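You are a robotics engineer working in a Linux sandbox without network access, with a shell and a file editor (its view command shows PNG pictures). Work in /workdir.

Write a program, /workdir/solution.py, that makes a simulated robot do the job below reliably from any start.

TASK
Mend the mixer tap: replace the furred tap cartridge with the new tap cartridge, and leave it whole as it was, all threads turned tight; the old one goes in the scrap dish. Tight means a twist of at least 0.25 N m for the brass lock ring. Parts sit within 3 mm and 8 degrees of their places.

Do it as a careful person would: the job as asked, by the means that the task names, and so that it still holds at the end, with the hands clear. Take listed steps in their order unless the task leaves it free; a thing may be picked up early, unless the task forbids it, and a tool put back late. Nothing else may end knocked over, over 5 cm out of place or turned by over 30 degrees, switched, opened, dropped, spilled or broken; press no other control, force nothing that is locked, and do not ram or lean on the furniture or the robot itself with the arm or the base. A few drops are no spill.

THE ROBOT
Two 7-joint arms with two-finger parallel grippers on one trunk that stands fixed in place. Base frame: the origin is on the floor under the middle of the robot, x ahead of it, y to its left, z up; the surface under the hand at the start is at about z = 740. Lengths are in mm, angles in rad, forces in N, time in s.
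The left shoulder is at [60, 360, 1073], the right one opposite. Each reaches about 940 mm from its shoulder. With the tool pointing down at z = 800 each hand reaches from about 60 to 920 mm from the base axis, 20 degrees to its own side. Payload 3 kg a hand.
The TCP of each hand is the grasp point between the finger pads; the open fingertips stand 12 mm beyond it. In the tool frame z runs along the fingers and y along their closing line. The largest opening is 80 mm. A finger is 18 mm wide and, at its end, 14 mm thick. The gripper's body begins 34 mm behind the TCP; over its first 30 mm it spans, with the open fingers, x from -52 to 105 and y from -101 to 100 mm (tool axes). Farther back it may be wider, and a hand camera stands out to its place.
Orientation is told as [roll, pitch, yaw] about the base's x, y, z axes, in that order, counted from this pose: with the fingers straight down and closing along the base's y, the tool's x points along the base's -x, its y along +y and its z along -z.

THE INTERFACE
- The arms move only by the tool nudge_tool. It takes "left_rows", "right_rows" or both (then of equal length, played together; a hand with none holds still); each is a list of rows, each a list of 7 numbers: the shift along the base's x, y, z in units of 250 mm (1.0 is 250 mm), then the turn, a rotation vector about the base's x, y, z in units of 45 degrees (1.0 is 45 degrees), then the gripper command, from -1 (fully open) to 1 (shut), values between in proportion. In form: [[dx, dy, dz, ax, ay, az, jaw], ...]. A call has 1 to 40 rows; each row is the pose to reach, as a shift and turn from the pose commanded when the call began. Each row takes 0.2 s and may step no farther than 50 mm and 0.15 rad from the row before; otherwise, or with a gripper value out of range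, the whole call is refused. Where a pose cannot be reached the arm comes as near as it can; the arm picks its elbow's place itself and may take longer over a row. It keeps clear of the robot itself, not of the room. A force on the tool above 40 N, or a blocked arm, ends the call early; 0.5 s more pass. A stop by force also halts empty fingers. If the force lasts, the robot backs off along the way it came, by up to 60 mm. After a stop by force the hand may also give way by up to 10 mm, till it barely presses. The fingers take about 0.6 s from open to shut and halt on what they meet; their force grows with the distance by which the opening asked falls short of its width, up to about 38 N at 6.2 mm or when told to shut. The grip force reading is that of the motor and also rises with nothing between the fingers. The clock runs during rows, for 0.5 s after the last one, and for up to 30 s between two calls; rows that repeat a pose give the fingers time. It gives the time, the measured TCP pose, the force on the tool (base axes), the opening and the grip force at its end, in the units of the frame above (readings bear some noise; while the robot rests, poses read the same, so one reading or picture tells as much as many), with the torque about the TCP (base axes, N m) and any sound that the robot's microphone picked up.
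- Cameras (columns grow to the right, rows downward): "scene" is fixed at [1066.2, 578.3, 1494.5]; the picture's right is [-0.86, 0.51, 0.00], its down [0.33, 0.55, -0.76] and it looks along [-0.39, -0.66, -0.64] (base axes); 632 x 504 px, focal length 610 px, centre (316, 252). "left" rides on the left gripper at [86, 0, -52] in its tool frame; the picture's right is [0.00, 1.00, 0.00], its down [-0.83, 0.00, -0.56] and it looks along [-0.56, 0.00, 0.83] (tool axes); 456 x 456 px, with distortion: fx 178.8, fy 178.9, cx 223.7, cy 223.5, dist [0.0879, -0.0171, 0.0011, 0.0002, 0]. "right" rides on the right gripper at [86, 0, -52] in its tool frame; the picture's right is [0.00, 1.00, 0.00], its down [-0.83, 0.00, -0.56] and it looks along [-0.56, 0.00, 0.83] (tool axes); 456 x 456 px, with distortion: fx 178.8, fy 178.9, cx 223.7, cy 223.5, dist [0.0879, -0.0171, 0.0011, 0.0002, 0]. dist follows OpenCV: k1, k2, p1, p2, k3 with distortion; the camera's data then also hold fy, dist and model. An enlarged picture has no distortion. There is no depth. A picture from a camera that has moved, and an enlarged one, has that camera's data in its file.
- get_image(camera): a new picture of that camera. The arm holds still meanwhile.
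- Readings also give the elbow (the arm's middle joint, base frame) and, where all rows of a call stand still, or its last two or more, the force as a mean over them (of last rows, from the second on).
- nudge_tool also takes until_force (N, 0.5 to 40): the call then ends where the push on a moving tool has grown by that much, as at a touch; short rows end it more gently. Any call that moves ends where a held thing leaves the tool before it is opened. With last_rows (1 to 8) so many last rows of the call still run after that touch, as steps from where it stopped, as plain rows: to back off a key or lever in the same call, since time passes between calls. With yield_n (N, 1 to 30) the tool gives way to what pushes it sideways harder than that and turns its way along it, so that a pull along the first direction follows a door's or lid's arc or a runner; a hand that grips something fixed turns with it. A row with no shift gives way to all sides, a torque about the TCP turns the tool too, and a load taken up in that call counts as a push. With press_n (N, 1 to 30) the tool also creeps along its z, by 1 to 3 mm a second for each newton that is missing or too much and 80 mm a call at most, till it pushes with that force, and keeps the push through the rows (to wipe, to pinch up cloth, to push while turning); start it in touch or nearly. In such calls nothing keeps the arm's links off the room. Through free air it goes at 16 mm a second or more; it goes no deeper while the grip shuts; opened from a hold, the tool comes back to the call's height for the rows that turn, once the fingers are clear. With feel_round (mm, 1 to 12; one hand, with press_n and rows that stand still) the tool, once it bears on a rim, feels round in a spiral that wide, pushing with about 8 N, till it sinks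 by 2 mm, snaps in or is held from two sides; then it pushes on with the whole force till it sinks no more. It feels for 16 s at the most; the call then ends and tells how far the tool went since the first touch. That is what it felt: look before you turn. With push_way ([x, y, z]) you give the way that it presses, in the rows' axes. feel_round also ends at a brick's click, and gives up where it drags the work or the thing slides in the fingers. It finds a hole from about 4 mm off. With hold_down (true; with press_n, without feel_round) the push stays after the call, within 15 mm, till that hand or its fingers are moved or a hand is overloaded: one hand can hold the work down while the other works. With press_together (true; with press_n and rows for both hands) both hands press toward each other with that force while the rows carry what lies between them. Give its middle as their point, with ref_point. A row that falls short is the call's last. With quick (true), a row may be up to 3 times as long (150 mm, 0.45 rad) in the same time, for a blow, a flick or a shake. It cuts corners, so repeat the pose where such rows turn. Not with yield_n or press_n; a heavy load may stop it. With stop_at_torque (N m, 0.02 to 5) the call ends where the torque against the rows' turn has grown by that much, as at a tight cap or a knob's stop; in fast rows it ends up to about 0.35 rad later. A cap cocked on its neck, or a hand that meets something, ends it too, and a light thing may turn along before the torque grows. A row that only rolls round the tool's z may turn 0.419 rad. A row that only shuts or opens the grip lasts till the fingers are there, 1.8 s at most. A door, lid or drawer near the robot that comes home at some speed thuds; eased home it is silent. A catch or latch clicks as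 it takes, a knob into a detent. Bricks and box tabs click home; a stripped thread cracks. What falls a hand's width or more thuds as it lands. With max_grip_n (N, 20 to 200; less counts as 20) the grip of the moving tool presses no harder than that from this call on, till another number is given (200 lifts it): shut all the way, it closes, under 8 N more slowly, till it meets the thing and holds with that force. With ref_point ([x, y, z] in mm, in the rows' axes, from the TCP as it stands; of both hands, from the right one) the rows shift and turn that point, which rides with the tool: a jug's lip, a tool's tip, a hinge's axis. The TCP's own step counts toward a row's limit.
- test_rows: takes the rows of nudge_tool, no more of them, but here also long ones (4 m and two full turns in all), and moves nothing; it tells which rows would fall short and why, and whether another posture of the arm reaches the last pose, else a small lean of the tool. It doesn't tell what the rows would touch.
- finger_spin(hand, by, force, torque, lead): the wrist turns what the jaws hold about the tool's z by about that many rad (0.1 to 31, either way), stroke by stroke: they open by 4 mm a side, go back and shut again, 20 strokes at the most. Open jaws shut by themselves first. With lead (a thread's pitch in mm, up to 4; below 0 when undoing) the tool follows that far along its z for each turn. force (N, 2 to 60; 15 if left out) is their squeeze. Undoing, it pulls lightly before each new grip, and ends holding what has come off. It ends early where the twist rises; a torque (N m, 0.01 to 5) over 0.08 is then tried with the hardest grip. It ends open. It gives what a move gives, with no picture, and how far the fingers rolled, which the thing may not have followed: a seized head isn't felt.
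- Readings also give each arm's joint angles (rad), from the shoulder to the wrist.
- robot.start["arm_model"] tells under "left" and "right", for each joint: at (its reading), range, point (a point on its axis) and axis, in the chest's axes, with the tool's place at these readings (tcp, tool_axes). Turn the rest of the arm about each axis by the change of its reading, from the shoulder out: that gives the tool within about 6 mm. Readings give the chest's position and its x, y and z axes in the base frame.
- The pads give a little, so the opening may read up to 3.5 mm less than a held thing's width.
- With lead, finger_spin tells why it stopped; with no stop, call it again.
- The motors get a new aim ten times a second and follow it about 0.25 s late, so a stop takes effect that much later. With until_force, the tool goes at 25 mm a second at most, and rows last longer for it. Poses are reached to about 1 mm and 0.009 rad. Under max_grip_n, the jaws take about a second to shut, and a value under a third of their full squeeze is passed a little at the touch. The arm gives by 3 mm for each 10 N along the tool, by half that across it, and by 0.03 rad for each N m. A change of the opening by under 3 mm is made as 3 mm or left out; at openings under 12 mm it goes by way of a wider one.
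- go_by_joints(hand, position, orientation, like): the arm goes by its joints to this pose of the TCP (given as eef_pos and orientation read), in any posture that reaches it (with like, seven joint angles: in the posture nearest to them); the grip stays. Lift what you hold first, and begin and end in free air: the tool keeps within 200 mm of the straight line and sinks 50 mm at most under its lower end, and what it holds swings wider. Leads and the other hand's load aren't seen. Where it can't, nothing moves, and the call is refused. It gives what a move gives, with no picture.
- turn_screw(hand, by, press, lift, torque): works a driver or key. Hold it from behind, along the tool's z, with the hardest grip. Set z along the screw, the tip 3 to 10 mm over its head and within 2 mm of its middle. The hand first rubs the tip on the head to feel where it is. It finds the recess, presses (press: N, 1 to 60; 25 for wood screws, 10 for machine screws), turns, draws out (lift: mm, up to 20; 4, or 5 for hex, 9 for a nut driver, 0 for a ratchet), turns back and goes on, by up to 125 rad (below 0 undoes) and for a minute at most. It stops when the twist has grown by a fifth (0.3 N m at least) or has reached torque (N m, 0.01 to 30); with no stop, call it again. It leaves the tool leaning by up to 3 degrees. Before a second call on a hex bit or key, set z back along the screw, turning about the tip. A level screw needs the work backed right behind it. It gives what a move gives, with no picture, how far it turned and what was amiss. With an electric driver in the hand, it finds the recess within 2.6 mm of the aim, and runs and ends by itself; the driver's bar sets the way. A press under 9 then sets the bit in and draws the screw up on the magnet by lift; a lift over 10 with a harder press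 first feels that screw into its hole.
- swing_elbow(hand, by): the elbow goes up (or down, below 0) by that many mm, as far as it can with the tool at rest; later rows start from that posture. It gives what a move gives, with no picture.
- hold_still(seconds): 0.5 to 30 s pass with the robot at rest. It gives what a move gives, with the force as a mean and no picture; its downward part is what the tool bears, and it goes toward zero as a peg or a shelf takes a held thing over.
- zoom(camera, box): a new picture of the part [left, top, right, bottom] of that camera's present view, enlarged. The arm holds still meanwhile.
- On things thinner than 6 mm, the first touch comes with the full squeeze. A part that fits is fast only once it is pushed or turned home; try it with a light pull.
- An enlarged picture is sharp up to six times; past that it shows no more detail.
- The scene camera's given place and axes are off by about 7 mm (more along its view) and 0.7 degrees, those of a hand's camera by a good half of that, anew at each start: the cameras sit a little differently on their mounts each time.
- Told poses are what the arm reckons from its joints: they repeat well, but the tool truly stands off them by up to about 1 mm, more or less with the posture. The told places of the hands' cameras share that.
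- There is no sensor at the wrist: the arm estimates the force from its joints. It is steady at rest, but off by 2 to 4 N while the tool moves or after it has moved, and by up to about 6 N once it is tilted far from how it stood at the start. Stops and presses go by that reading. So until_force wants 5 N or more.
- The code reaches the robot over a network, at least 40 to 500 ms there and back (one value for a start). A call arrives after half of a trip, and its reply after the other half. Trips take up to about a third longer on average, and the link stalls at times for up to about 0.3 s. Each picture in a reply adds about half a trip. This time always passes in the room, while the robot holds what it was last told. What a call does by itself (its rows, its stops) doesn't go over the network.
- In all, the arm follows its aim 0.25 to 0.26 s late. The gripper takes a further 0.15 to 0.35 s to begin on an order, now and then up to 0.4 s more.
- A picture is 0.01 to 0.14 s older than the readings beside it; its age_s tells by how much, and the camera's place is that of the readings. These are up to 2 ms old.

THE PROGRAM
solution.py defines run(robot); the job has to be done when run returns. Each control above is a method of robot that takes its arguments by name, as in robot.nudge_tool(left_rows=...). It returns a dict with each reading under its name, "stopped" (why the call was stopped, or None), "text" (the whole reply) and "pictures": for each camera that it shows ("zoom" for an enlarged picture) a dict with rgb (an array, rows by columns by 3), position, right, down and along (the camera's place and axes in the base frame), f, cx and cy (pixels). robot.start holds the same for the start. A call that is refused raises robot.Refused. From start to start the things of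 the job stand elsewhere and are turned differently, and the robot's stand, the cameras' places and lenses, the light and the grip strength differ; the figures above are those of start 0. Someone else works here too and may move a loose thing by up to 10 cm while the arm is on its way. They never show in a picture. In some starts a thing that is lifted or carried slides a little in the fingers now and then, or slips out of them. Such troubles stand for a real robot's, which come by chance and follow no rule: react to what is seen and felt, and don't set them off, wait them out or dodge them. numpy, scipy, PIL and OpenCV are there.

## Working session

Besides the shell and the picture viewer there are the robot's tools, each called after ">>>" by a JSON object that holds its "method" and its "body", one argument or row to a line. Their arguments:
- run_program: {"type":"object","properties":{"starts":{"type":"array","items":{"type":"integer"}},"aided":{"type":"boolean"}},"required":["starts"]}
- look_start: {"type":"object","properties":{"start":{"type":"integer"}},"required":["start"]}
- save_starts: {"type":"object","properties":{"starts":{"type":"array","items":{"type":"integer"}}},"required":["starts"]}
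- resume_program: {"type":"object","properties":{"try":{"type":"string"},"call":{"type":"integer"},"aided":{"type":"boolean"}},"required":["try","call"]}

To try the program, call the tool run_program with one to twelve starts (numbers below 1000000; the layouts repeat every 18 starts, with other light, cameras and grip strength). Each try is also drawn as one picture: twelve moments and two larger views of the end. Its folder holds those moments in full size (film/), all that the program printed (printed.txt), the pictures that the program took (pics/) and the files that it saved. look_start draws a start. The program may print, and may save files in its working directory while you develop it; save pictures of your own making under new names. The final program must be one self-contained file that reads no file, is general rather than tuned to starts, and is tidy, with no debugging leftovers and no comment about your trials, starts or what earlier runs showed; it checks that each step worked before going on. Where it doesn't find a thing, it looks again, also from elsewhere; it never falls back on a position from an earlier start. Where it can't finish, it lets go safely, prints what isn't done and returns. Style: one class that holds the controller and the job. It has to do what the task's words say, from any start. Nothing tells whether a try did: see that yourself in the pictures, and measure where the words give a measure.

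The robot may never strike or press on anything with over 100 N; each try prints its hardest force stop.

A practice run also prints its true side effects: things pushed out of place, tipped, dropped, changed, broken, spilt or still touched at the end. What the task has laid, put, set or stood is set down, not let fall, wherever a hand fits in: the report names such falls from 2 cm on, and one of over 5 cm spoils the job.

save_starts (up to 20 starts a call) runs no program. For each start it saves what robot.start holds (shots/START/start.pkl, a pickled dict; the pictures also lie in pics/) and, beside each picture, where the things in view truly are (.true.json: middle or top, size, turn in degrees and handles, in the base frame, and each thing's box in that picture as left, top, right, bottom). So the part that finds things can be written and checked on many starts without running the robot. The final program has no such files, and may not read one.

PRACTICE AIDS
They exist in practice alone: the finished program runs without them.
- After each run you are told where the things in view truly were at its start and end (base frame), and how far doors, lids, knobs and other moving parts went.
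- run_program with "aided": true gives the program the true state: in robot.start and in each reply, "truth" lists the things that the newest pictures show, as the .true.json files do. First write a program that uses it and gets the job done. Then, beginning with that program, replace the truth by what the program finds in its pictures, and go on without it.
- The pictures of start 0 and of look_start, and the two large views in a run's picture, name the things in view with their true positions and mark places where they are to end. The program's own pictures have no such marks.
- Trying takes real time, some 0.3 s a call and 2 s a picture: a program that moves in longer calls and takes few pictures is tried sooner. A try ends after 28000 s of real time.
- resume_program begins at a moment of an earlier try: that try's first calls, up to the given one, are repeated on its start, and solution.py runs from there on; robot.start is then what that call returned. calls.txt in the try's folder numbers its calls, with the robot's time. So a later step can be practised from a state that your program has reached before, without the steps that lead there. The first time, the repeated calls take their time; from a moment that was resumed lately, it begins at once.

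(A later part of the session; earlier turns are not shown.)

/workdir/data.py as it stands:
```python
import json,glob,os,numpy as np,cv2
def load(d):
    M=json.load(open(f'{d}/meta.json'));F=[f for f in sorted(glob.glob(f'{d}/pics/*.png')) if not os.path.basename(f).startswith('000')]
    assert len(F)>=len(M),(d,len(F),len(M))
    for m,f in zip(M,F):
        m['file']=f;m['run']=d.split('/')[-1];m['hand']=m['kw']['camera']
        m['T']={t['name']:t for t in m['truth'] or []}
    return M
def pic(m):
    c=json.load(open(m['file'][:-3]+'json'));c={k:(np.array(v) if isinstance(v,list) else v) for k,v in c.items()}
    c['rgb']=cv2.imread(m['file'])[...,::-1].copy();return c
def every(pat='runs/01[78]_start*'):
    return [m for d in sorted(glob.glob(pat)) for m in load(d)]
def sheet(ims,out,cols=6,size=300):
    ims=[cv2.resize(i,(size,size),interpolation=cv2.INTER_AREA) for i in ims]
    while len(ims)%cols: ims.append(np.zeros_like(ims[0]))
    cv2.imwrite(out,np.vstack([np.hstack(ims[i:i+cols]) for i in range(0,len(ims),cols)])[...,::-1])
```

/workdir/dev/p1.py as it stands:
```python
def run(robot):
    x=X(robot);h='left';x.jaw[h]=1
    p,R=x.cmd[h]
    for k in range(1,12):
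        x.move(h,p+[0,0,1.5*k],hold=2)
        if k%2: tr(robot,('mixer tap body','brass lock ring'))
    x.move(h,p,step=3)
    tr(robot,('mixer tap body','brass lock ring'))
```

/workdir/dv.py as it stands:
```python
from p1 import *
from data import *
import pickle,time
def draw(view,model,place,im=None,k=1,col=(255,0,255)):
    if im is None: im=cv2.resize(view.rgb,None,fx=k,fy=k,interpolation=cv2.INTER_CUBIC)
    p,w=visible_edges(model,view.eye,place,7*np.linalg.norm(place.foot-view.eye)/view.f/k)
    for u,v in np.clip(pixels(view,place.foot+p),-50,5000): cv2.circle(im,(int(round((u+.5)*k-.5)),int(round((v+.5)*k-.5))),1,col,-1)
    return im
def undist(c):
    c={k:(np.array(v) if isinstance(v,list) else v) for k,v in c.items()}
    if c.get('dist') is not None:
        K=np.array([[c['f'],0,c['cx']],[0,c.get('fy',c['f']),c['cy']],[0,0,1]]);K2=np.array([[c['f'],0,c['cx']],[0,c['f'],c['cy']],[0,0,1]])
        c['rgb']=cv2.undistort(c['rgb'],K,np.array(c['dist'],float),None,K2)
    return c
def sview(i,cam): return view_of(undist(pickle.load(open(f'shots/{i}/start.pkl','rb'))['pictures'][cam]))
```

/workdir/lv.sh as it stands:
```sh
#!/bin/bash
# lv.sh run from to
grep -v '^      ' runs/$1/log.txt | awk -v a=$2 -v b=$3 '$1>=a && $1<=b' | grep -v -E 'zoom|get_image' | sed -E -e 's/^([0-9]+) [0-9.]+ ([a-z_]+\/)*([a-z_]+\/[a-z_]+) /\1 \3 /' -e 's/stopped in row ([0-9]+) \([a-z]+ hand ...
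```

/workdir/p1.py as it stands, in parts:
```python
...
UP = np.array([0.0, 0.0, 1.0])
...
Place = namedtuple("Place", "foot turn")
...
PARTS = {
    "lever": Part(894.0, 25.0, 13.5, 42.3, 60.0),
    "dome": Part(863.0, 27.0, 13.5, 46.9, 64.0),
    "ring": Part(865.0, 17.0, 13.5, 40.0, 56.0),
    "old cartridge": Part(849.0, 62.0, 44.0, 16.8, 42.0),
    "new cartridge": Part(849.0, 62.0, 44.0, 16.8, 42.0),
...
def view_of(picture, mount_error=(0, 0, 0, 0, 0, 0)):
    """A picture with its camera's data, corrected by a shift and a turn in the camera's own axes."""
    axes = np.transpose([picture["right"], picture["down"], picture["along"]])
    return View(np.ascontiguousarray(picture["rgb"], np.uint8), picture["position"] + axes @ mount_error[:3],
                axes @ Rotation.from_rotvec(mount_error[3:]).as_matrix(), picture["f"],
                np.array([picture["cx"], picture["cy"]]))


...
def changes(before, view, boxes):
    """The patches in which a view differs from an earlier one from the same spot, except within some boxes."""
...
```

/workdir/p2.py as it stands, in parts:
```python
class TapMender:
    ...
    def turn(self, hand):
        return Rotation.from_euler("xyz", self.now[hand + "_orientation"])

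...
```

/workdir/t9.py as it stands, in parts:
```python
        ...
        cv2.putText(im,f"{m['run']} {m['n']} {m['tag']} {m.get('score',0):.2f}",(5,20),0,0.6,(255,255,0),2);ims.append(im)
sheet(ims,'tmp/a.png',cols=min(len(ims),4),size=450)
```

>>> {"method": "run_program", "body": {
  "starts": [234,235,236,237,238,239],
  "aided": true
}}

```text
start 234: the program ran to its end; ended at 570 s after 456 calls; force stops 0; side effects: mixer dome is still touched; picture: runs/029_start234/film.png
truly, at the start (base frame, mm): new tap cartridge middle [690.0, -108.0, 783.0], turned 7.0 degrees; chrome dome middle [774.0, 40.0, 877.0], turned 90.0 degrees; tap lever middle [801.0, 40.0, 910.0], turned 90.0 degrees; mixer scrap top [739.0, 205.0, 756.0], turned 90.0 degrees; mixer tap leaflet middle [548.0, 66.0, 873.0], turned 87.0 degrees; teal t-shirt middle [693.0, -428.0, 776.0], its own corners (two of the hem, then the upper outer ends) [[689.0, -349.0, 745.0], [697.0, -421.0, 745.0], [595.0, -477.0, 745.0], [770.0, -373.0, 745.0]], the middle of its top edge [670.0, -512.0, 749.0], 21% lying open; scrap dish middle [739.0, 205.0, 763.0], turned 90.0 degrees; ironing tray middle [684.0, -425.0, 755.0], turned 180.0 degrees; mixer tap body middle [802.0, 40.0, 813.0], turned 90.0 degrees
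truly, at the end (base frame, mm): new tap cartridge middle [690.0, -108.0, 783.0], turned 7.0 degrees; brass lock ring middle [787.0, 141.0, 772.0], turned -59.0 degrees; chrome dome middle [764.0, 82.0, 966.0], turned 91.0 degrees; tap lever middle [754.0, 134.0, 776.0], turned 87.0 degrees; furred tap cartridge middle [738.0, 206.0, 787.0], turned 90.0 degrees; mixer scrap top [739.0, 207.0, 756.0], turned 91.0 degrees; mixer tap body middle [801.0, 40.0, 813.0], turned 90.0 degrees; tap mending board middle [809.0, 40.0, 746.0], turned 90.0 degrees; scrap dish middle [739.0, 207.0, 763.0], turned 91.0 degrees; mixer tap leaflet middle [548.0, 66.0, 873.0], turned 87.0 degrees; teal t-shirt middle [693.0, -428.0, 776.0], its own corners (two of the hem, then the upper outer ends) [[689.0, -349.0, 745.0], [697.0, -421.0, 745.0], [595.0, -477.0, 745.0], [770.0, -373.0, 745.0]], the middle of its top edge [670.0, -512.0, 749.0], 21% lying open; ironing tray middle [684.0, -425.0, 755.0], turned 180.0 degrees
!! 82 take_off/park/set_down/travel/go/move heard: thud | !! 82 take_off/park/set_down/travel/go/move stopped in row 12 (left hand): the held thing left the tool; the comma | !! 348 drop/fetch/pick_up/travel/go/move heard: thud | 
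165 ring [10, 103, 773]t135 FAIL fingers missed205 fingers missed244 left hand did not get to278 left hand did not get to283 | lever nodrop ['left hand did not get to314', 'left hand did not get to319', 'left hand did not get to324', 'left hand did not get to329'] | new cartridge nodrop ['left hand did not get to332', 'left hand did not get to337', 'left hand did not get to342', 'left hand did not get to347'] | 358 dome [-90, 332, 753]t0 FAIL left hand did not get to381 left hand did not get to386 left hand did not get to391 left hand did not get to396 | old cartridge nodrop ['fingers missed441', 'left hand did not get to446', 'left hand did not get to451', 'left hand did not get to456']
time 569.7 calls 456

start 235: the program ran to its end; ended at 1582 s after 971 calls; force stops 0; side effects: none; picture: runs/029_start235/film.png
truly, at the start (base frame, mm): new tap cartridge middle [688.0, -104.0, 783.0], turned 159.0 degrees; chrome dome middle [774.0, 40.0, 877.0], turned 90.0 degrees; tap lever middle [801.0, 40.0, 910.0], turned 90.0 degrees; mixer scrap top [739.0, 205.0, 756.0], turned 90.0 degrees; mixer tap leaflet middle [539.0, 77.0, 873.0], turned 87.0 degrees; mixer tap body middle [802.0, 40.0, 813.0], turned 90.0 degrees; teal t-shirt middle [693.0, -428.0, 776.0], its own corners (two of the hem, then the upper outer ends) [[689.0, -349.0, 745.0], [697.0, -421.0, 745.0], [595.0, -477.0, 745.0], [770.0, -373.0, 745.0]], the middle of its top edge [670.0, -512.0, 749.0], 21% lying open; tap mending board middle [809.0, 40.0, 746.0], turned 90.0 degrees; ironing tray middle [684.0, -425.0, 755.0], turned 180.0 degrees
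truly, at the end (base frame, mm): new tap cartridge middle [842.0, -57.0, 765.0], turned 83.0 degrees; brass lock ring middle [736.0, 281.0, 756.0], turned -177.0 degrees; chrome dome middle [773.0, 314.0, 753.0], turned 160.0 degrees; tap lever middle [721.0, 174.0, 780.0], turned 137.0 degrees; furred tap cartridge middle [717.0, 222.0, 787.0], turned 75.0 degrees; mixer scrap top [739.0, 205.0, 756.0], turned 90.0 degrees; teal t-shirt middle [693.0, -428.0, 776.0], its own corners (two of the hem, then the upper outer ends) [[689.0, -349.0, 745.0], [697.0, -421.0, 745.0], [595.0, -477.0, 745.0], [770.0, -373.0, 745.0]], the middle of its top edge [670.0, -512.0, 749.0], 21% lying open; mixer tap body middle [802.0, 40.0, 813.0], turned 90.0 degrees; ironing tray middle [684.0, -425.0, 755.0], turned 180.0 degrees; mixer tap leaflet middle [539.0, 77.0, 873.0], turned 87.0 degrees; tap mending board middle [809.0, 40.0, 746.0], turned 90.0 degrees

161 ring [-48, 247, 760]t90 FAIL there is no room for han193 there is no room for han237 there is no room for han249 there is no room for han277 | 305 new c [-55, -93, 783]t0 ok  | 349 lever [-53, 133, 780]t159 FAIL there is no room for han358 there is no room for han363 there is no room for han368 there is no room for han373 | 402 dome [79, 579, 753]t0 ok fingers met something at425 | 537 dome [-4, 385, 753]t0 ok  | 574 dome [-1, 274, 753]t0 FAIL does not stay in its pla679 there is no room for han706 does not stay in its pla808 does not stay in its pla905 | 935 new c [67, -96, 765]t90 FAIL there is no room for han943 there is no room for han947 there is no room for han951 there is no room for han955
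time 1581.0 calls 971

start 236: the program ran to its end; ended at 1671 s after 1069 calls; force stops 0; side effects: mixer dome on the floor; mixer ring was dropped, not set down; mixer lever was dropped, not set down; picture: runs/029_start236/film.png
truly, at the start (base frame, mm): new tap cartridge middle [629.0, -156.0, 783.0], turned -60.0 degrees; chrome dome middle [624.0, 40.0, 877.0], turned 90.0 degrees; tap lever middle [651.0, 40.0, 910.0], turned 90.0 degrees; mixer scrap top [589.0, 205.0, 756.0], turned 90.0 degrees; scrap dish middle [589.0, 205.0, 763.0], turned 90.0 degrees
truly, at the end (base frame, mm): new tap cartridge middle [676.0, 148.0, 783.0], turned 166.0 degrees; brass lock ring middle [616.0, 219.0, 773.0], turned 10.0 degrees; chrome dome middle [419.0, -579.0, 24.0], turned 140.0 degrees; tap lever middle [666.0, -281.0, 756.0], turned 106.0 degrees; furred tap cartridge middle [562.0, 204.0, 787.0], turned 118.0 degrees; mixer scrap top [589.0, 205.0, 756.0], turned 90.0 degrees; mixer tap body middle [650.0, 41.0, 813.0], turned 89.0 degrees; scrap dish middle [589.0, 205.0, 763.0], turned 90.0 degrees; tap mending board middle [659.0, 40.0, 746.0], turned 90.0 degrees; mixer tap leaflet middle [390.0, 24.0, 873.0], turned 88.0 degrees; teal t-shirt middle [543.0, -428.0, 776.0], its own corners (two of the hem, then the upper outer ends) [[539.0, -349.0, 745.0], [547.0, -421.0, 745.0], [445.0, -477.0, 745.0], [620.0, -374.0, 745.0]], the middle of its top edge [520.0, -512.0, 749.0], 21% lying open; ironing tray middle [534.0, -425.0, 755.0], turned 180.0 degrees
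!! 510 drop/go/move heard: thud, thud | !! 511 regroup/let_go/jaws heard: thud | 
156 lever [50, 180, 764]t176 ok  | 229 ring [-7, 177, 773]t28 FAIL is nowhere to be seen265 fingers missed302 fingers missed342 fingers missed382 | 416 lever [43, -322, 756]t0 FAIL there is no room for han425 there is no room for han430 there is no room for han435 there is no room for han440 | 470 dome [135, 310, 753]t0 ok  | 510 dome [-203, -620, 24]t90 FAIL does not stay in its pla628 does not stay in its pla736 does not stay in its pla844 does not stay in its pla950 | 979 new c [4, -183, 783]t0 ok  | 1014 new c [-62, -228, 765]t90 ok 
time 1671.3 calls 1069

start 237: the program ran to its end; ended at 2925 s after 1650 calls; force stops 0; side effects: mixer old was dropped, not set down; mixer lever was dropped, not set down; mixer ring was dropped, not set down; picture: runs/029_start237/film.png
truly, at the start (base frame, mm): new tap cartridge middle [722.0, -263.0, 783.0], turned -133.0 degrees; chrome dome middle [724.0, -60.0, 877.0], turned 90.0 degrees; tap lever middle [751.0, -60.0, 910.0], turned 90.0 degrees; mixer scrap top [689.0, 105.0, 756.0], turned 90.0 degrees; scrap dish middle [689.0, 105.0, 763.0], turned 90.0 degrees; mixer tap leaflet middle [502.0, -57.0, 873.0], turned 90.0 degrees; teal t-shirt middle [643.0, -528.0, 776.0], its own corners (two of the hem, then the upper outer ends) [[639.0, -449.0, 745.0], [647.0, -521.0, 745.0], [545.0, -577.0, 745.0], [720.0, -473.0, 745.0]], the middle of its top edge [620.0, -612.0, 749.0], 21% lying open; ironing tray middle [634.0, -525.0, 755.0], turned 180.0 degrees
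truly, at the end (base frame, mm): new tap cartridge middle [692.0, -179.0, 765.0], turned 18.0 degrees; brass lock ring middle [669.0, -298.0, 757.0], turned 142.0 degrees; chrome dome middle [733.0, 37.0, 775.0], turned -140.0 degrees; tap lever middle [890.0, 99.0, 773.0], turned -91.0 degrees; furred tap cartridge middle [724.0, 34.0, 808.0], turned 86.0 degrees; mixer scrap top [689.0, 105.0, 756.0], turned 90.0 degrees; teal t-shirt middle [643.0, -528.0, 776.0], its own corners (two of the hem, then the upper outer ends) [[639.0, -449.0, 745.0], [647.0, -521.0, 745.0], [545.0, -577.0, 745.0], [720.0, -473.0, 745.0]], the middle of its top edge [620.0, -612.0, 749.0], 21% lying open; mixer tap body middle [752.0, -60.0, 813.0], turned 90.0 degrees; mixer tap leaflet middle [502.0, -57.0, 873.0], turned 90.0 degrees; ironing tray middle [634.0, -525.0, 755.0], turned 180.0 degrees; tap mending board middle [759.0, -60.0, 746.0], turned 90.0 degrees

158 dome [11, 97, 775]t137 FAIL does not stay in its pla259 does not stay in its pla363 does not stay in its pla473 does not stay in its pla586 | 616 ring [-57, 257, 748]t0 ok  | 664 lever [166, 159, 773]t22 FAIL fingers missed703 fingers missed740 fingers missed777 fingers missed814 | 845 new c [2, -115, 764]t106 FAIL is nowhere to be seen930 is nowhere to be seen1011 is nowhere to be seen1092 is nowhere to be seen1173 | 1218 old c [0, 94, 808]t37 FAIL fingers missed1259 fingers missed1296 fingers missed1333 fingers missed1372 | 1404 ring [0, -1, 960]t0 ok  | 1470 ring [-54, -237, 757]t29 FAIL fingers missed1509 fingers missed1550 fingers missed1589 fingers missed1630
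time 2923.8 calls 1650

start 238: the program ran to its end; ended at 1403 s after 1000 calls; force stops 2, the hardest at 40 N; side effects: mixer ring on the floor; mixer old was dropped, not set down; picture: runs/029_start238/film.png
truly, at the start (base frame, mm): new tap cartridge middle [675.0, -164.0, 783.0], turned 1.0 degrees; chrome dome middle [724.0, 40.0, 877.0], turned 90.0 degrees; tap lever middle [751.0, 40.0, 910.0], turned 90.0 degrees; mixer scrap top [689.0, 205.0, 756.0], turned 90.0 degrees; mixer tap leaflet middle [494.0, 40.0, 873.0], turned 90.0 degrees; scrap dish middle [689.0, 205.0, 763.0], turned 90.0 degrees; teal t-shirt middle [643.0, -428.0, 776.0], its own corners (two of the hem, then the upper outer ends) [[639.0, -349.0, 745.0], [647.0, -421.0, 745.0], [545.0, -477.0, 745.0], [720.0, -373.0, 745.0]], the middle of its top edge [620.0, -512.0, 749.0], 21% lying open; ironing tray middle [634.0, -425.0, 755.0], turned 180.0 degrees; mixer tap body middle [752.0, 40.0, 813.0], turned 90.0 degrees
truly, at the end (base frame, mm): new tap cartridge middle [713.0, -13.0, 818.0], turned 66.0 degrees; chrome dome middle [697.0, 133.0, 785.0], turned 82.0 degrees; tap lever middle [792.0, 201.0, 768.0], turned 120.0 degrees; furred tap cartridge middle [791.0, 151.0, 764.0], turned 119.0 degrees; mixer scrap top [689.0, 205.0, 756.0], turned 90.0 degrees; teal t-shirt middle [643.0, -428.0, 776.0], its own corners (two of the hem, then the upper outer ends) [[639.0, -349.0, 745.0], [647.0, -421.0, 745.0], [545.0, -477.0, 745.0], [720.0, -373.0, 745.0]], the middle of its top edge [620.0, -512.0, 749.0], 21% lying open; mixer tap body middle [751.0, 40.0, 813.0], turned 90.0 degrees; mixer tap leaflet middle [494.0, 40.0, 873.0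], turned 90.0 degrees; ironing tray middle [634.0, -425.0, 755.0], turned 180.0 degrees; tap mending board middle [759.0, 40.0, 746.0], turned 90.0 degrees
!! 265 regroup/let_go/jaws heard: thud | !! 266 regroup/rise heard: thud | !! 902 drop/fetch/pick_up/rise stopped in row 3 (left hand): the held thing left the tool; the comman | 
160 new c [-9, -52, 818]t0 FAIL there is no room for han168 there is no room for han172 there is no room for han176 there is no room for han180 | 224 old c [46, 119, 783]t0 ok  | 264 ring [-716, 220, 20]t90 FAIL does not stay in its pla382 does not stay in its pla482 does not stay in its pla594 does not stay in its pla704 | 730 old c [69, 110, 765]t90 FAIL there is no room for han741 there is no room for han746 there is no room for han752 there is no room for han759 | 788 dome [-25, 93, 785]t138 FAIL there is no room for han806 there is no room for han820 there is no room for han856 there is no room for han872 | 922 lever [69, 161, 768]t0 FAIL fingers met something at940 left hand was stopped: s952 left hand was stopped: s964 fingers met something at979
time 1402.9 calls 1000

start 239: the program ran to its end; ended at 1712 s after 979 calls; force stops 1, the hardest at 40 N; side effects: mixer scrap is still touched; mixer old was dropped, not set down; picture: runs/029_start239/film.png
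truly, at the start (base frame, mm): new tap cartridge middle [618.0, -42.0, 783.0], turned 134.0 degrees; chrome dome middle [674.0, 90.0, 877.0], turned 90.0 degrees; tap lever middle [701.0, 90.0, 910.0], turned 90.0 degrees; mixer scrap top [639.0, 255.0, 756.0], turned 90.0 degrees; scrap dish middle [639.0, 255.0, 763.0], turned 90.0 degrees; mixer tap leaflet middle [446.0, 98.0, 873.0], turned 88.0 degrees; mixer tap body middle [702.0, 90.0, 813.0], turned 90.0 degrees
truly, at the end (base frame, mm): new tap cartridge middle [701.0, 315.0, 765.0], turned 24.0 degrees; brass lock ring middle [673.0, 189.0, 771.0], turned -20.0 degrees; chrome dome middle [719.0, 182.0, 776.0], turned 179.0 degrees; tap lever middle [765.0, 183.0, 768.0], turned 5.0 degrees; furred tap cartridge middle [712.0, 211.0, 767.0], turned 144.0 degrees; mixer scrap top [640.0, 256.0, 756.0], turned 90.0 degrees; scrap dish middle [640.0, 256.0, 763.0], turned 90.0 degrees; mixer tap body middle [701.0, 90.0, 813.0], turned 90.0 degrees; tap mending board middle [709.0, 90.0, 746.0], turned 90.0 degrees; mixer tap leaflet middle [446.0, 98.0, 873.0], turned 88.0 degrees; teal t-shirt middle [593.0, -378.0, 776.0], its own corners (two of the hem, then the upper outer ends) [[589.0, -299.0, 745.0], [597.0, -371.0, 745.0], [495.0, -427.0, 745.0], [670.0, -323.0, 745.0]], the middle of its top edge [570.0, -462.0, 749.0], 21% lying open; ironing tray middle [584.0, -375.0, 755.0], turned 180.0 degrees

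159 ring [1, 99, 772]t138 FAIL fingers missed198 fingers missed236 fingers missed275 fingers missed313 | 347 dome [45, 87, 776]t107 FAIL does not stay in its pla454 there is no room for han531 there is no room for han585 there is no room for han607 | 636 new c [-27, -149, 767]t90 ok  | 720 old c [38, 119, 767]t90 FAIL there is no room for han730 there is no room for han736 there is no room for han742 there is no room for han748 | lever nodrop ['left hand was stopped: s771', 'is nowhere to be seen796', 'does not stay in its pla904', 'is nowhere to be seen935'] | new cartridge nodrop ['fingers met something at949', 'fingers met something at959', 'fingers met something at969', 'fingers met something at979']
time 1712.3 calls 979
```

```bash
cd /workdir && ./lv.sh 029_start234 272 282 420; ./lv.sh 029_start234 80 90 200 | grep -E "NOTE|STOP"
```

```text
272 NOTE recognise ring 0.05 [722.7 186.5 776.3] yaw -1.4 up 0.0 err [-61.3  42.5] 0.0
273 NOTE recognise ring 0.06 [704.8 173.1 776.3] yaw -173.9 up 0.0 err [-79.2  29.1] 0.0
274 go/move r 10 [-254.6,-268.4,30.0] 0.0  -> [461.3,-468.2,1109.2] [-0.002,-0.002,-0.004] F [-0.3,0.3,-1.5] Tz -0.13 w 80.0 g 0.1 el 1394.0 
275 go/move l 14 [149.3,-210.5,-15.2] -1.86  -> [609.0,256.6,1093.7] [0.0,0.0,-1.859] F [1.2,2.5,0.8] Tz 0.03 w 56.0 g 0.0 el 1386.9 
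276 go/move l 14 [148.9,-210.4,-14.8] -1.86  -> [736.8,78.9,1082.4] [-0.003,0.01,2.836] F [0.5,2.5,0.5] Tz 0.0 w 56.0 g 0.1 el 1200.9 ['left hand out of reach,approached as far as the arm can: row 13 (row 13: joint 1 at its end (1 is at the shoulder); short by 20.0 mm and 0.14 rad)']
277 go/move l 2 [21.5,-31.7,-2.4] -0.27  -> [737.7,78.6,1081.8] [-0.003,0.011,2.828] F [-0.2,2.5,0.1] Tz -0.02 w 56.0 g 0.0 el 1200.1 ['left hand out of reach,approached as far as the arm can: row 1 (row 1: joint 1 at its end (1 is at the shoulder); short by 19.0 mm and 0.122 rad)']
278 go/move l 2 [20.6,-31.4,-1.8] -0.26  -> [737.9,79.5,1081.8] [-0.003,0.011,2.828] F [0.3,1.8,-0.1] Tz 0.02 w 56.0 g 0.1 el 1200.0 ['left hand out of reach,approached as far as the arm can: row 1 (row 1: joint 1 at its end (1 is at the shoulder); short by 19.0 mm and 0.14 rad)']
278 MISHAP the left hand did not get to [ 758.   47. 1080.]
279 regroup/rise l 1 [0.0,0.0,0.0] 0.0  -> [737.9,79.5,1081.8] [-0.003,0.011,2.828] F [0.4,1.8,0.0] Tz 0.02 w 56.0 g 0.1 el 1200.0 
280 regroup/rise r 1 [0.0,0.0,0.0] 0.0  -> [459.6,-468.2,1109.4] [-0.002,-0.002,-0.004] F [-0.5,-0.9,-1.3] Tz -0.15 w 80.0 g 0.0 el 1394.0 
281 go/move l 2 [20.4,-32.3,-1.8] -0.26  -> [738.0,79.6,1081.8] [-0.003,0.011,2.828] F [0.3,1.7,-0.1] Tz 0.02 w 56.0 g 0.1 el 1200.0 ['left hand out of reach,approached as far as the arm can: row 1 (row 1: joint 1 at its end (1 is at the shoulder); short by 19.0 mm and 0.14 rad)']
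282 go/move l 2 [20.3,-32.4,-1.8] -0.26  -> [738.0,79.6,1081.8] [-0.003,0.011,2.828] F [0.4,1.7,-0.1] Tz 0.02 w 56.0 g 0.1 el 1200.0 ['left hand out of reach,approached as far as the arm can: row 1 (row 1: joint 1 at its end (1 is at the shoulder); short by 19.0 mm and 0.14 rad)']
80 NOTE recognise dish 0.41 [738.1 205.4 752. ] yaw 0.2 up 1.0 err [-0.9  0.4] 0.2
81 NOTE recognise new cartridge 0.30 [ 690.3 -107.3  752. ] yaw -82.0 up 1.0 err [0.3 0.7] 1.0
82 go/move l 12 [-90.0,432.0,0.0] 0.0  -> [683.2,472.2,964.1] [-0.007,0.0,0.0] F [0.9,-0.2,-0.1] Tz 0.02 w 22.7 g 0.1 el 1338.0 ['heard: thud','STOP12 the held thing left the tool; the commanded pose 
89 NOTE recognise dome 0.05 [655.  434.1 767.4] yaw -3.0 up -1.0 err [ -3.  -24.9] 0.0
90 NOTE recognise dome 0.05 [749.9 443.  763.5] yaw -78.9 up 0.0 err [ 91.9 -16. ] 0.0
```

```bash
cd /workdir && cat > t10.py <<'EOF'
from dv import *
import sys
ims=[]
for d in sorted(glob.glob(sys.argv[1])):
    ms=[m for m in load(d) if m['tag'] and m['tag'].startswith('true')]
    groups=[]
    for m in ms:
        if groups and groups[-1][-1]['tag']==m['tag'] and m['n']-groups[-1][-1]['n']<20: groups[-1].append(m)
        else: groups.append([m])
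    for g in groups:
        m=g[min(int(sys.argv[2]),len(g)-1)];im=pic(m)['rgb'];cv2.putText(im,f"{m['run'][-3:]} {m['n']} {m['tag'][5:]}",(5,35),0,1.1,(255,255,0),2);ims.append(im)
sheet(ims,'tmp/a.png',cols=7,size=240)
EOF
python3 t10.py 'runs/029*' 1
```

```text
(no output)
```

View /workdir/tmp/a.png

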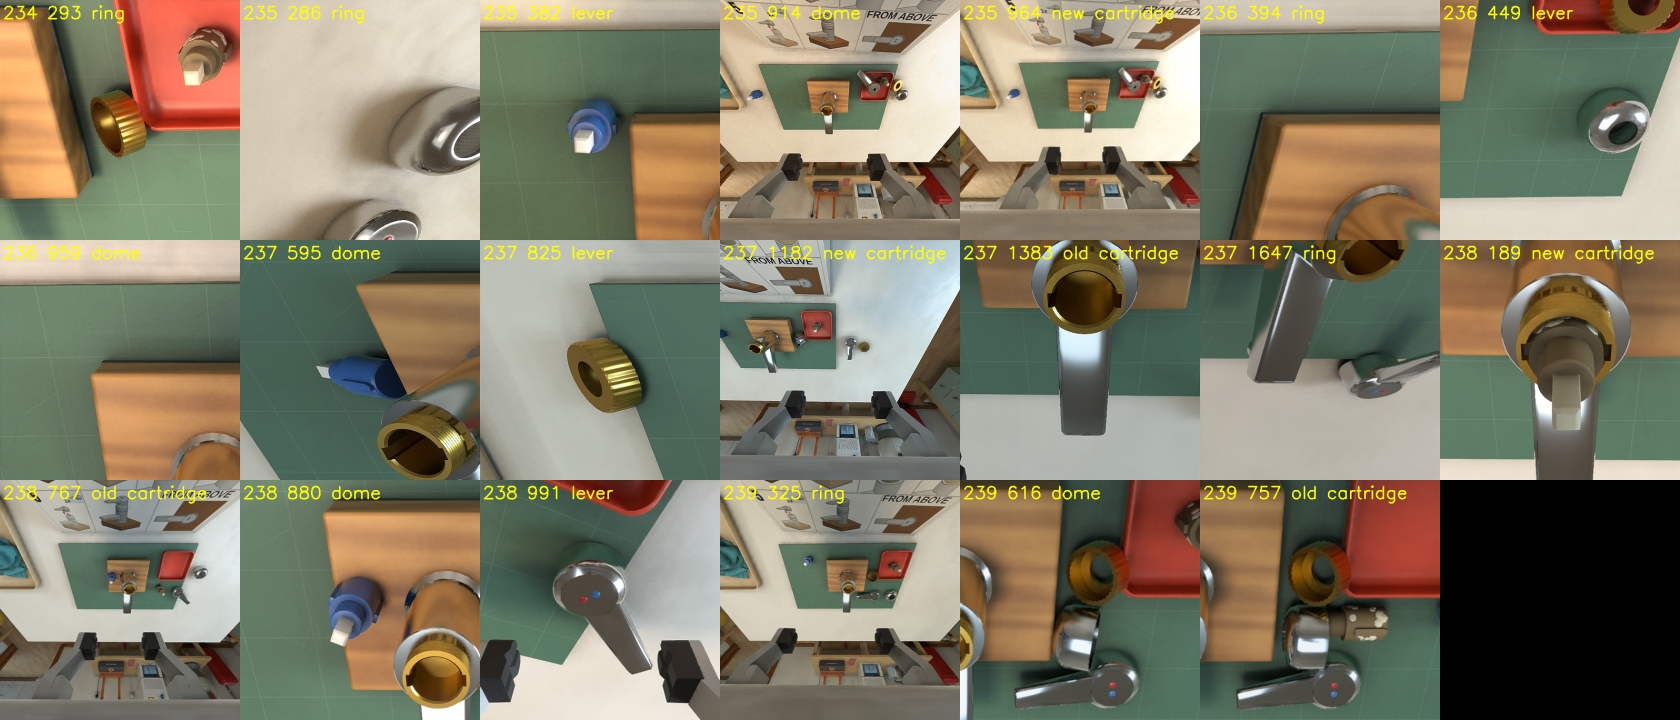

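```bash
cd /workdir && ls runs/029_start235/pics | sed -n '1,12p' | tr '\n' ' '; ls runs/029_start235/pics/*.png | wc -l; python3 - <<'EOF'
import json,pickle,numpy as np
ms=json.load(open('/workdir/runs/029_start235/meta.json'));print(len(ms))
ms=json.load(open('/workdir/runs/029_start234/meta.json'))
last=None
for m in ms:
    if m['kw']['camera']=='left' and 'left_joint angles' in m['now']:
        j=m['now']['left_joint angles']
        if last is None or np.abs(np.subtract(j,last))[[0,2,4]].max()>0.25: print(m['n'],np.int32(m['now']['left_eef_pos']),np.round(j,2));last=j
s=pickle.load(open('/workdir/shots/0/start.pkl','rb'))
for h in ('left','right'): print(h,np.round(s['arm_model'][h]['range'],2).tolist())
print(np.round(s['arm_model']['left']['axis'],2).tolist())
EOF
./lv.sh 029_start234 306 315 330; grep -l "joint . at its end" runs/02[0-9]*/log.txt
```

```text
000_left.json 000_left.png 000_right.json 000_right.png 000_scene.json 000_scene.png 003_zoom.json 003_zoom.png 004_zoom.json 004_zoom.png 005_zoom.json 005_zoom.png 374
371
37 [ 774   40 1050] [ 0.33  0.87  0.18  0.83 -0.14  1.4   0.47]
41 [ 769   45 1049] [ 0.16  0.88  0.51  0.88 -0.39  1.42 -2.06]
45 [773  43 961] [ 0.34  0.87  0.12  1.05 -0.1   1.18  0.46]
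50 [ 713  280 1080] [ 0.07  0.33  0.05  1.6  -0.01  1.21  0.13]
53 [774  41 965] [ 0.36  0.93  0.11  0.92 -0.09  1.3   0.45]
93 [ 714  281 1080] [ 0.06  0.34  0.08  1.59 -0.03  1.21  0.13]
98 [774  40 966] [ 0.15  1.    0.55  0.9  -0.46  1.35 -3.14]
129 [774  40 965] [ 0.43  0.93 -0.02  0.91  0.02  1.3   0.42]
157 [817 497 810] [-0.01  1.07 -0.27  1.09  0.28  1.02  1.28]
171 [ 714   70 1079] [ 0.38  0.55  0.04  1.28 -0.02  1.31  0.43]
212 [ 713   70 1079] [ 0.76  0.59 -0.49  1.27  0.28  1.34  0.28]
251 [ 713   70 1079] [ 1.08  0.79 -1.04  1.25  0.67  1.45  0.11]
289 [ 714   72 1078] [ 2.85 -0.88 -1.95  1.23 -0.8   1.51  0.78]
292 [ 714  279 1080] [ 2.31 -0.78 -1.81  1.55 -0.76  1.42  0.55]
305 [757 448 811] [ 2.27 -1.18 -2.11  1.48 -1.09  1.11  0.39]
350 [656 461 811] [ 1.84 -1.43 -1.77  1.89 -1.5   1.34  0.59]
364 [ 715   71 1080] [ 2.81 -1.08 -1.67  1.2  -1.09  1.66  0.86]
372 [680 374 811] [ 2.04 -1.37 -1.82  1.83 -1.44  1.28  0.7 ]
437 [738 206 857] [ 2.46 -1.45 -1.7   1.51 -1.45  1.45  0.85]
left [[-2.86, 2.86], [-1.73, 1.73], [-2.86, 2.86], [0.1, 3.04], [-2.86, 2.86], [-0.58, 3.12], [-3.65, 2.08]]
right [[-2.86, 2.86], [-1.73, 1.73], [-2.86, 2.86], [0.1, 3.04], [-2.86, 2.86], [-0.58, 3.12], [-3.65, 2.08]]
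[[0.0, 0.0, -1.0], [0.15, 0.99, 0.0], [0.18, -0.03, -0.98], [0.25, 0.97, 0.02], [-0.94, 0.24, 0.25], [0.25, 0.97, -0.0], [0.0, 0.0, 1.0]]
306 go/move l 1 [-0.6,-0.1,0.0] 0.0  -> [756.0,449.0,811.5] [0.002,-0.004,0.002] F [0.2,1.6,1.1] Tz 0.03 w 60.2 g 0.1 el 1153.9 
307 close_in/move l 1 [0.0,0.0,-36.0] -0.0  -> [756.1,448.2,775.6] [0.002,-0.004,0.0] F [0.2,0.9,0.7] Tz -0.11 w 60.2 g 0.0 el 1134.0 
308 close_in/lower l 8 [-0.0,-0.0,-22.0] 0.0 {'until_force': 6.0} -> [756.0,448.1,753.0] [0.002,-0.002,0.002] F [1.1,2.0,1.7] Tz -0.02 w 60.2 g 0.1 el 1121.0 
309 grip/jaws l 1 [0.0,0.0,0.0] 0.0  -> [756.1,448.5,753.1] [0.002,-0.004,0.007] F [0.9,1.0,2.1] Tz -0.07 w 42.2 g 30.9 el 1121.0 
310 pick_up/rise l 3 [0.0,0.0,40.0] 0.0  -> [755.9,449.0,793.0] [0.002,-0.002,0.007] F [0.2,1.5,-1.2] Tz -0.09 w 42.2 g 31.1 el 1142.9 
311 go/move l 5 [0.1,0.1,171.5] 0.0  -> [756.4,449.2,964.8] [0.002,-0.002,0.007] F [1.1,2.0,1.1] Tz -0.07 w 42.2 g 30.3 el 1219.0 
312 go/move l 11 [16.3,-408.0,0.0] -0.01  -> [770.6,93.3,964.8] [0.002,0.002,0.0] F [0.5,0.3,-0.6] Tz -0.06 w 42.2 g 30.7 el 1140.0 ['left hand out of reach,approached as far as the arm can: row 10 (row 10: joint 1 at its end (1 is at the shoulder); short by 16.0 mm and 0.0 rad)']
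313 go/move l 2 [1.6,-52.3,0.2] 0.0  -> [770.4,92.3,964.5] [0.002,0.0,0.0] F [1.8,1.9,0.3] Tz -0.08 w 42.2 g 30.7 el 1133.1 ['left hand out of reach,approached as far as the arm can: row 1 (row 1: joint 1 at its end (1 is at the shoulder); short by 25.0 mm and 0.0 rad)']
314 go/move l 2 [1.8,-51.3,0.5] 0.0  -> [770.4,92.1,964.6] [0.002,0.0,0.009] F [1.5,1.3,-0.7] Tz -0.09 w 42.2 g 31.3 el 1132.9 ['left hand out of reach,approached as far as the arm can: row 1 (row 1: joint 1 at its end (1 is at the shoulder); short by 25.0 mm and 0.0 rad)']
314 MISHAP the left hand did not get to [772.  41. 965.]
315 regroup/rise r 1 [0.0,0.0,0.0] 0.0  -> [459.8,-467.7,1109.3] [-0.002,-0.002,-0.003] F [-1.0,-1.6,-1.8] Tz -0.01 w 80.0 g 0.2 el 1393.0 
runs/029_start234/log.txt
```

```bash
cd /workdir && python3 - <<'EOF'
import json,glob,os
ms=json.load(open('runs/029_start235/meta.json'));F=sorted(os.path.basename(f) for f in glob.glob('runs/029_start235/pics/*.png'))[3:]
print([(m['n'],f) for m,f in zip(ms,F)][::40]);print(F[-3:],ms[-1]['n'])
EOF
```

```text
[(3, '003_zoom.png'), (125, '1015_zoom.png'), (229, '234_zoom.png'), (297, '301_zoom.png'), (443, '436_zoom.png'), (594, '547_zoom.png'), (676, '696_zoom.png'), (767, '792_zoom.png'), (859, '883_zoom.png'), (951, '968_zoom.png')]
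['985_zoom.png', '986_zoom.png', '990_zoom.png'] 971
```

```bash
cd /workdir && sed -i "s|sorted(glob.glob(f'{d}/pics/\*.png'))|sorted(glob.glob(f'{d}/pics/*.png'),key=lambda f:int(os.path.basename(f).split('_')[0]))|" data.py && python3 t10.py 'runs/029*' 1 && cat > t11.py <<'EOF'
# scores of part recognitions: true hits vs false, by attitude class
from dv import *
import sys,collections
N={'lever':'tap lever','dome':'chrome dome','ring':'brass lock ring','old cartridge':'furred tap cartridge','new cartridge':'new tap cartridge'}
R=collections.defaultdict(list)
for m in every(sys.argv[1]):
    if m['tag'] and m['tag'].startswith('recognise') and m['tag'][10:] in N:
        name=m['tag'][10:];pl=Place(np.array(m['place'][0]),Rotation.from_rotvec(m['place'][1]));t=m['T'].get(N[name])
        up=pl.turn.apply(UP)[2];cls='up' if up>.7 else 'over' if up<-.7 else 'side'
        c=pl.foot+pl.turn.apply([26.5*(name=='lever'),0,PARTS[name].height/2])
        d=np.linalg.norm((c-t['centre'])[:2]) if t else 999
        kind='false' if d>30 else 'hit' if d<8 and abs(t['tilt']-np.degrees(np.arccos(np.clip(up,-1,1))))<10 else 'near'
        R[(name,cls,kind)].append(m['score'])
for k in sorted(R): v=np.array(R[k]);print(k,len(v),np.percentile(v,[0,10,50,90,100]).round(2))
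EOF
python3 t11.py 'runs/02[489]*'
```

```text
('dome', 'over', 'false') 6 [0.03 0.03 0.04 0.05 0.06]
('dome', 'over', 'near') 1 [0.05 0.05 0.05 0.05 0.05]
('dome', 'side', 'false') 631 [0.02 0.05 0.07 0.14 0.22]
('dome', 'side', 'near') 86 [0.04 0.06 0.07 0.1  0.12]
('dome', 'up', 'false') 62 [0.02 0.05 0.06 0.07 0.07]
('dome', 'up', 'hit') 34 [0.1  0.13 0.15 0.18 0.21]
('dome', 'up', 'near') 8 [0.08 0.08 0.08 0.09 0.09]
('lever', 'over', 'false') 128 [0.02 0.04 0.05 0.07 0.09]
('lever', 'over', 'hit') 3 [0.14 0.15 0.19 0.19 0.19]
('lever', 'over', 'near') 10 [0.04 0.05 0.06 0.14 0.14]
('lever', 'side', 'false') 59 [0.04 0.07 0.08 0.13 0.14]
('lever', 'side', 'near') 4 [0.06 0.06 0.06 0.07 0.07]
('lever', 'up', 'false') 4 [0.03 0.03 0.04 0.04 0.04]
('lever', 'up', 'hit') 41 [0.14 0.19 0.21 0.25 0.27]
('new cartridge', 'side', 'false') 53 [0.03 0.04 0.05 0.06 0.07]
('new cartridge', 'side', 'hit') 20 [0.11 0.12 0.16 0.19 0.22]
('new cartridge', 'side', 'near') 80 [0.04 0.06 0.08 0.1  0.12]
('new cartridge', 'up', 'hit') 118 [0.18 0.23 0.26 0.3  0.34]
('old cartridge', 'side', 'false') 199 [0.03 0.04 0.06 0.07 0.15]
('old cartridge', 'side', 'hit') 1 [0.14 0.14 0.14 0.14 0.14]
('old cartridge', 'side', 'near') 17 [0.04 0.04 0.05 0.06 0.06]
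('old cartridge', 'up', 'false') 9 [0.03 0.03 0.03 0.26 0.27]
('old cartridge', 'up', 'hit') 29 [0.17 0.18 0.2  0.22 0.23]
('ring', 'over', 'false') 29 [0.04 0.07 0.07 0.08 0.26]
('ring', 'over', 'near') 2 [0.08 0.08 0.08 0.08 0.08]
('ring', 'side', 'false') 374 [0.02 0.04 0.07 0.16 0.27]
('ring', 'side', 'hit') 2 [0.2  0.2  0.22 0.25 0.25]
('ring', 'side', 'near') 44 [0.03 0.06 0.11 0.14 0.15]
('ring', 'up', 'false') 7 [0.02 0.03 0.05 0.07 0.07]
('ring', 'up', 'hit') 31 [0.28 0.3  0.37 0.39 0.44]
('ring', 'up', 'near') 18 [0.05 0.05 0.06 0.07 0.07]
```

View /workdir/tmp/a.png

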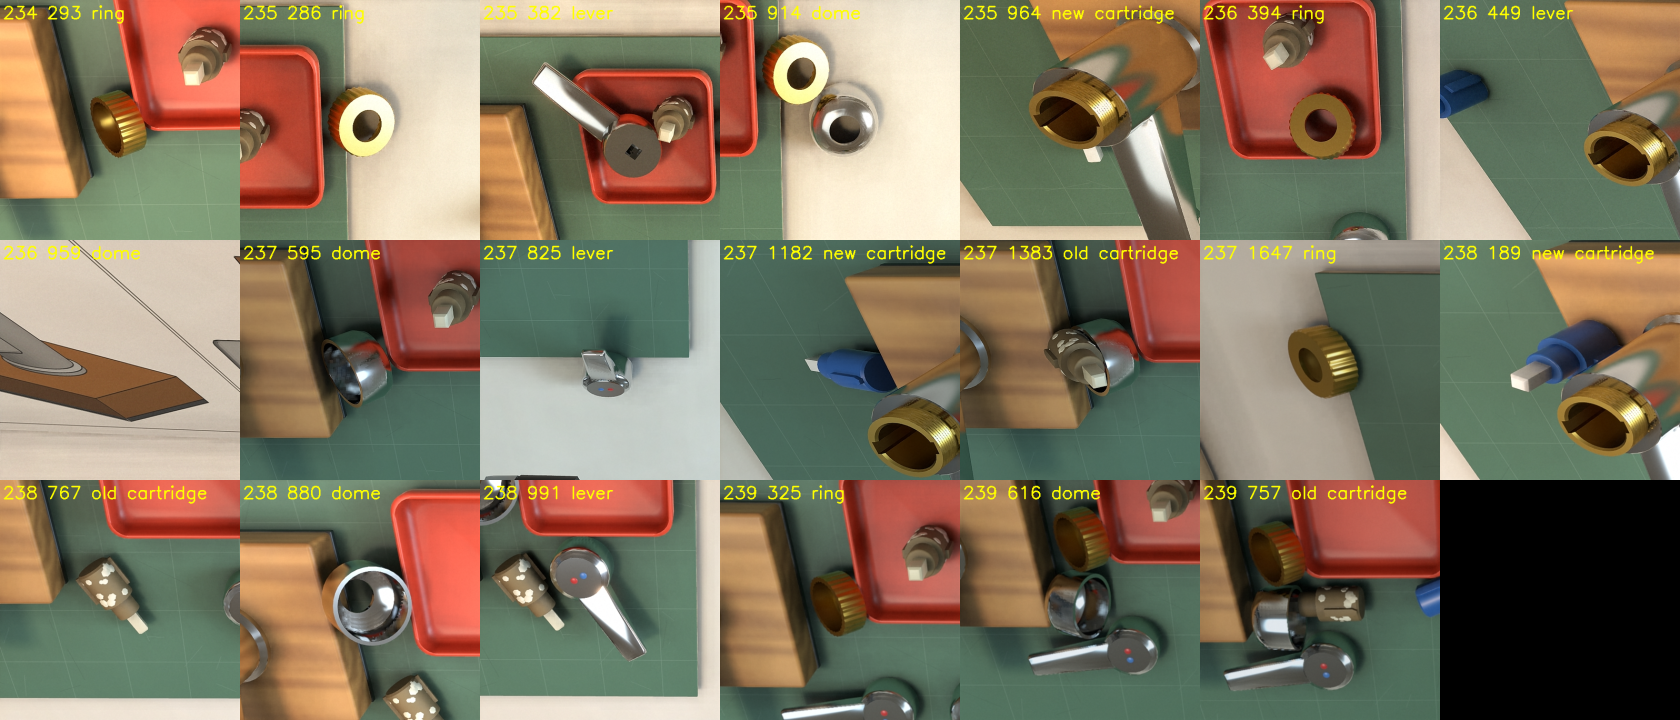

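```bash
cd /workdir && cat > t12.py <<'EOF'
from dv import *
import sys,p1
keep={}
ob=p1.blobs
def spy(mask): keep['m']=mask.copy();return ob(mask)
p1.blobs=spy
ims=[]
for a in sys.argv[1:]:
    run,n=a.split(':');ms=load('runs/'+run)
    refs=[m for m in ms if 'survey' in m['st']]
    posts=[m for m in ms if m['n']>=int(n) and m['kw']['box']==[0,0,456,456] and 'survey' not in m['st']]
    got=set()
    for m in posts:
        v=view_of(pic(m))
        for i,r in enumerate(refs):
            b=view_of(pic(r))
            if np.linalg.norm(b.eye-v.eye)<8 and i not in got:
                got.add(i);f=p1.changes(b,v,[]);im=v.rgb.copy();im[keep['m']]=im[keep['m']]//2+np.uint8([127,0,127])
                cv2.putText(im,f"{run[-3:]} {m['n']} p{i}",(5,20),0,0.7,(255,255,0),2);ims.append(im[:320,40:416])
ims=[cv2.resize(i,(423,360)) for i in ims]
while len(ims)%4: ims.append(ims[0]*0)
cv2.imwrite('tmp/a.png',np.vstack([np.hstack(ims[i:i+4]) for i in range(0,len(ims),4)])[...,::-1])
EOF
python3 t12.py 029_start237:160 029_start236:520 029_start239:160
```

```text
(no output)
```

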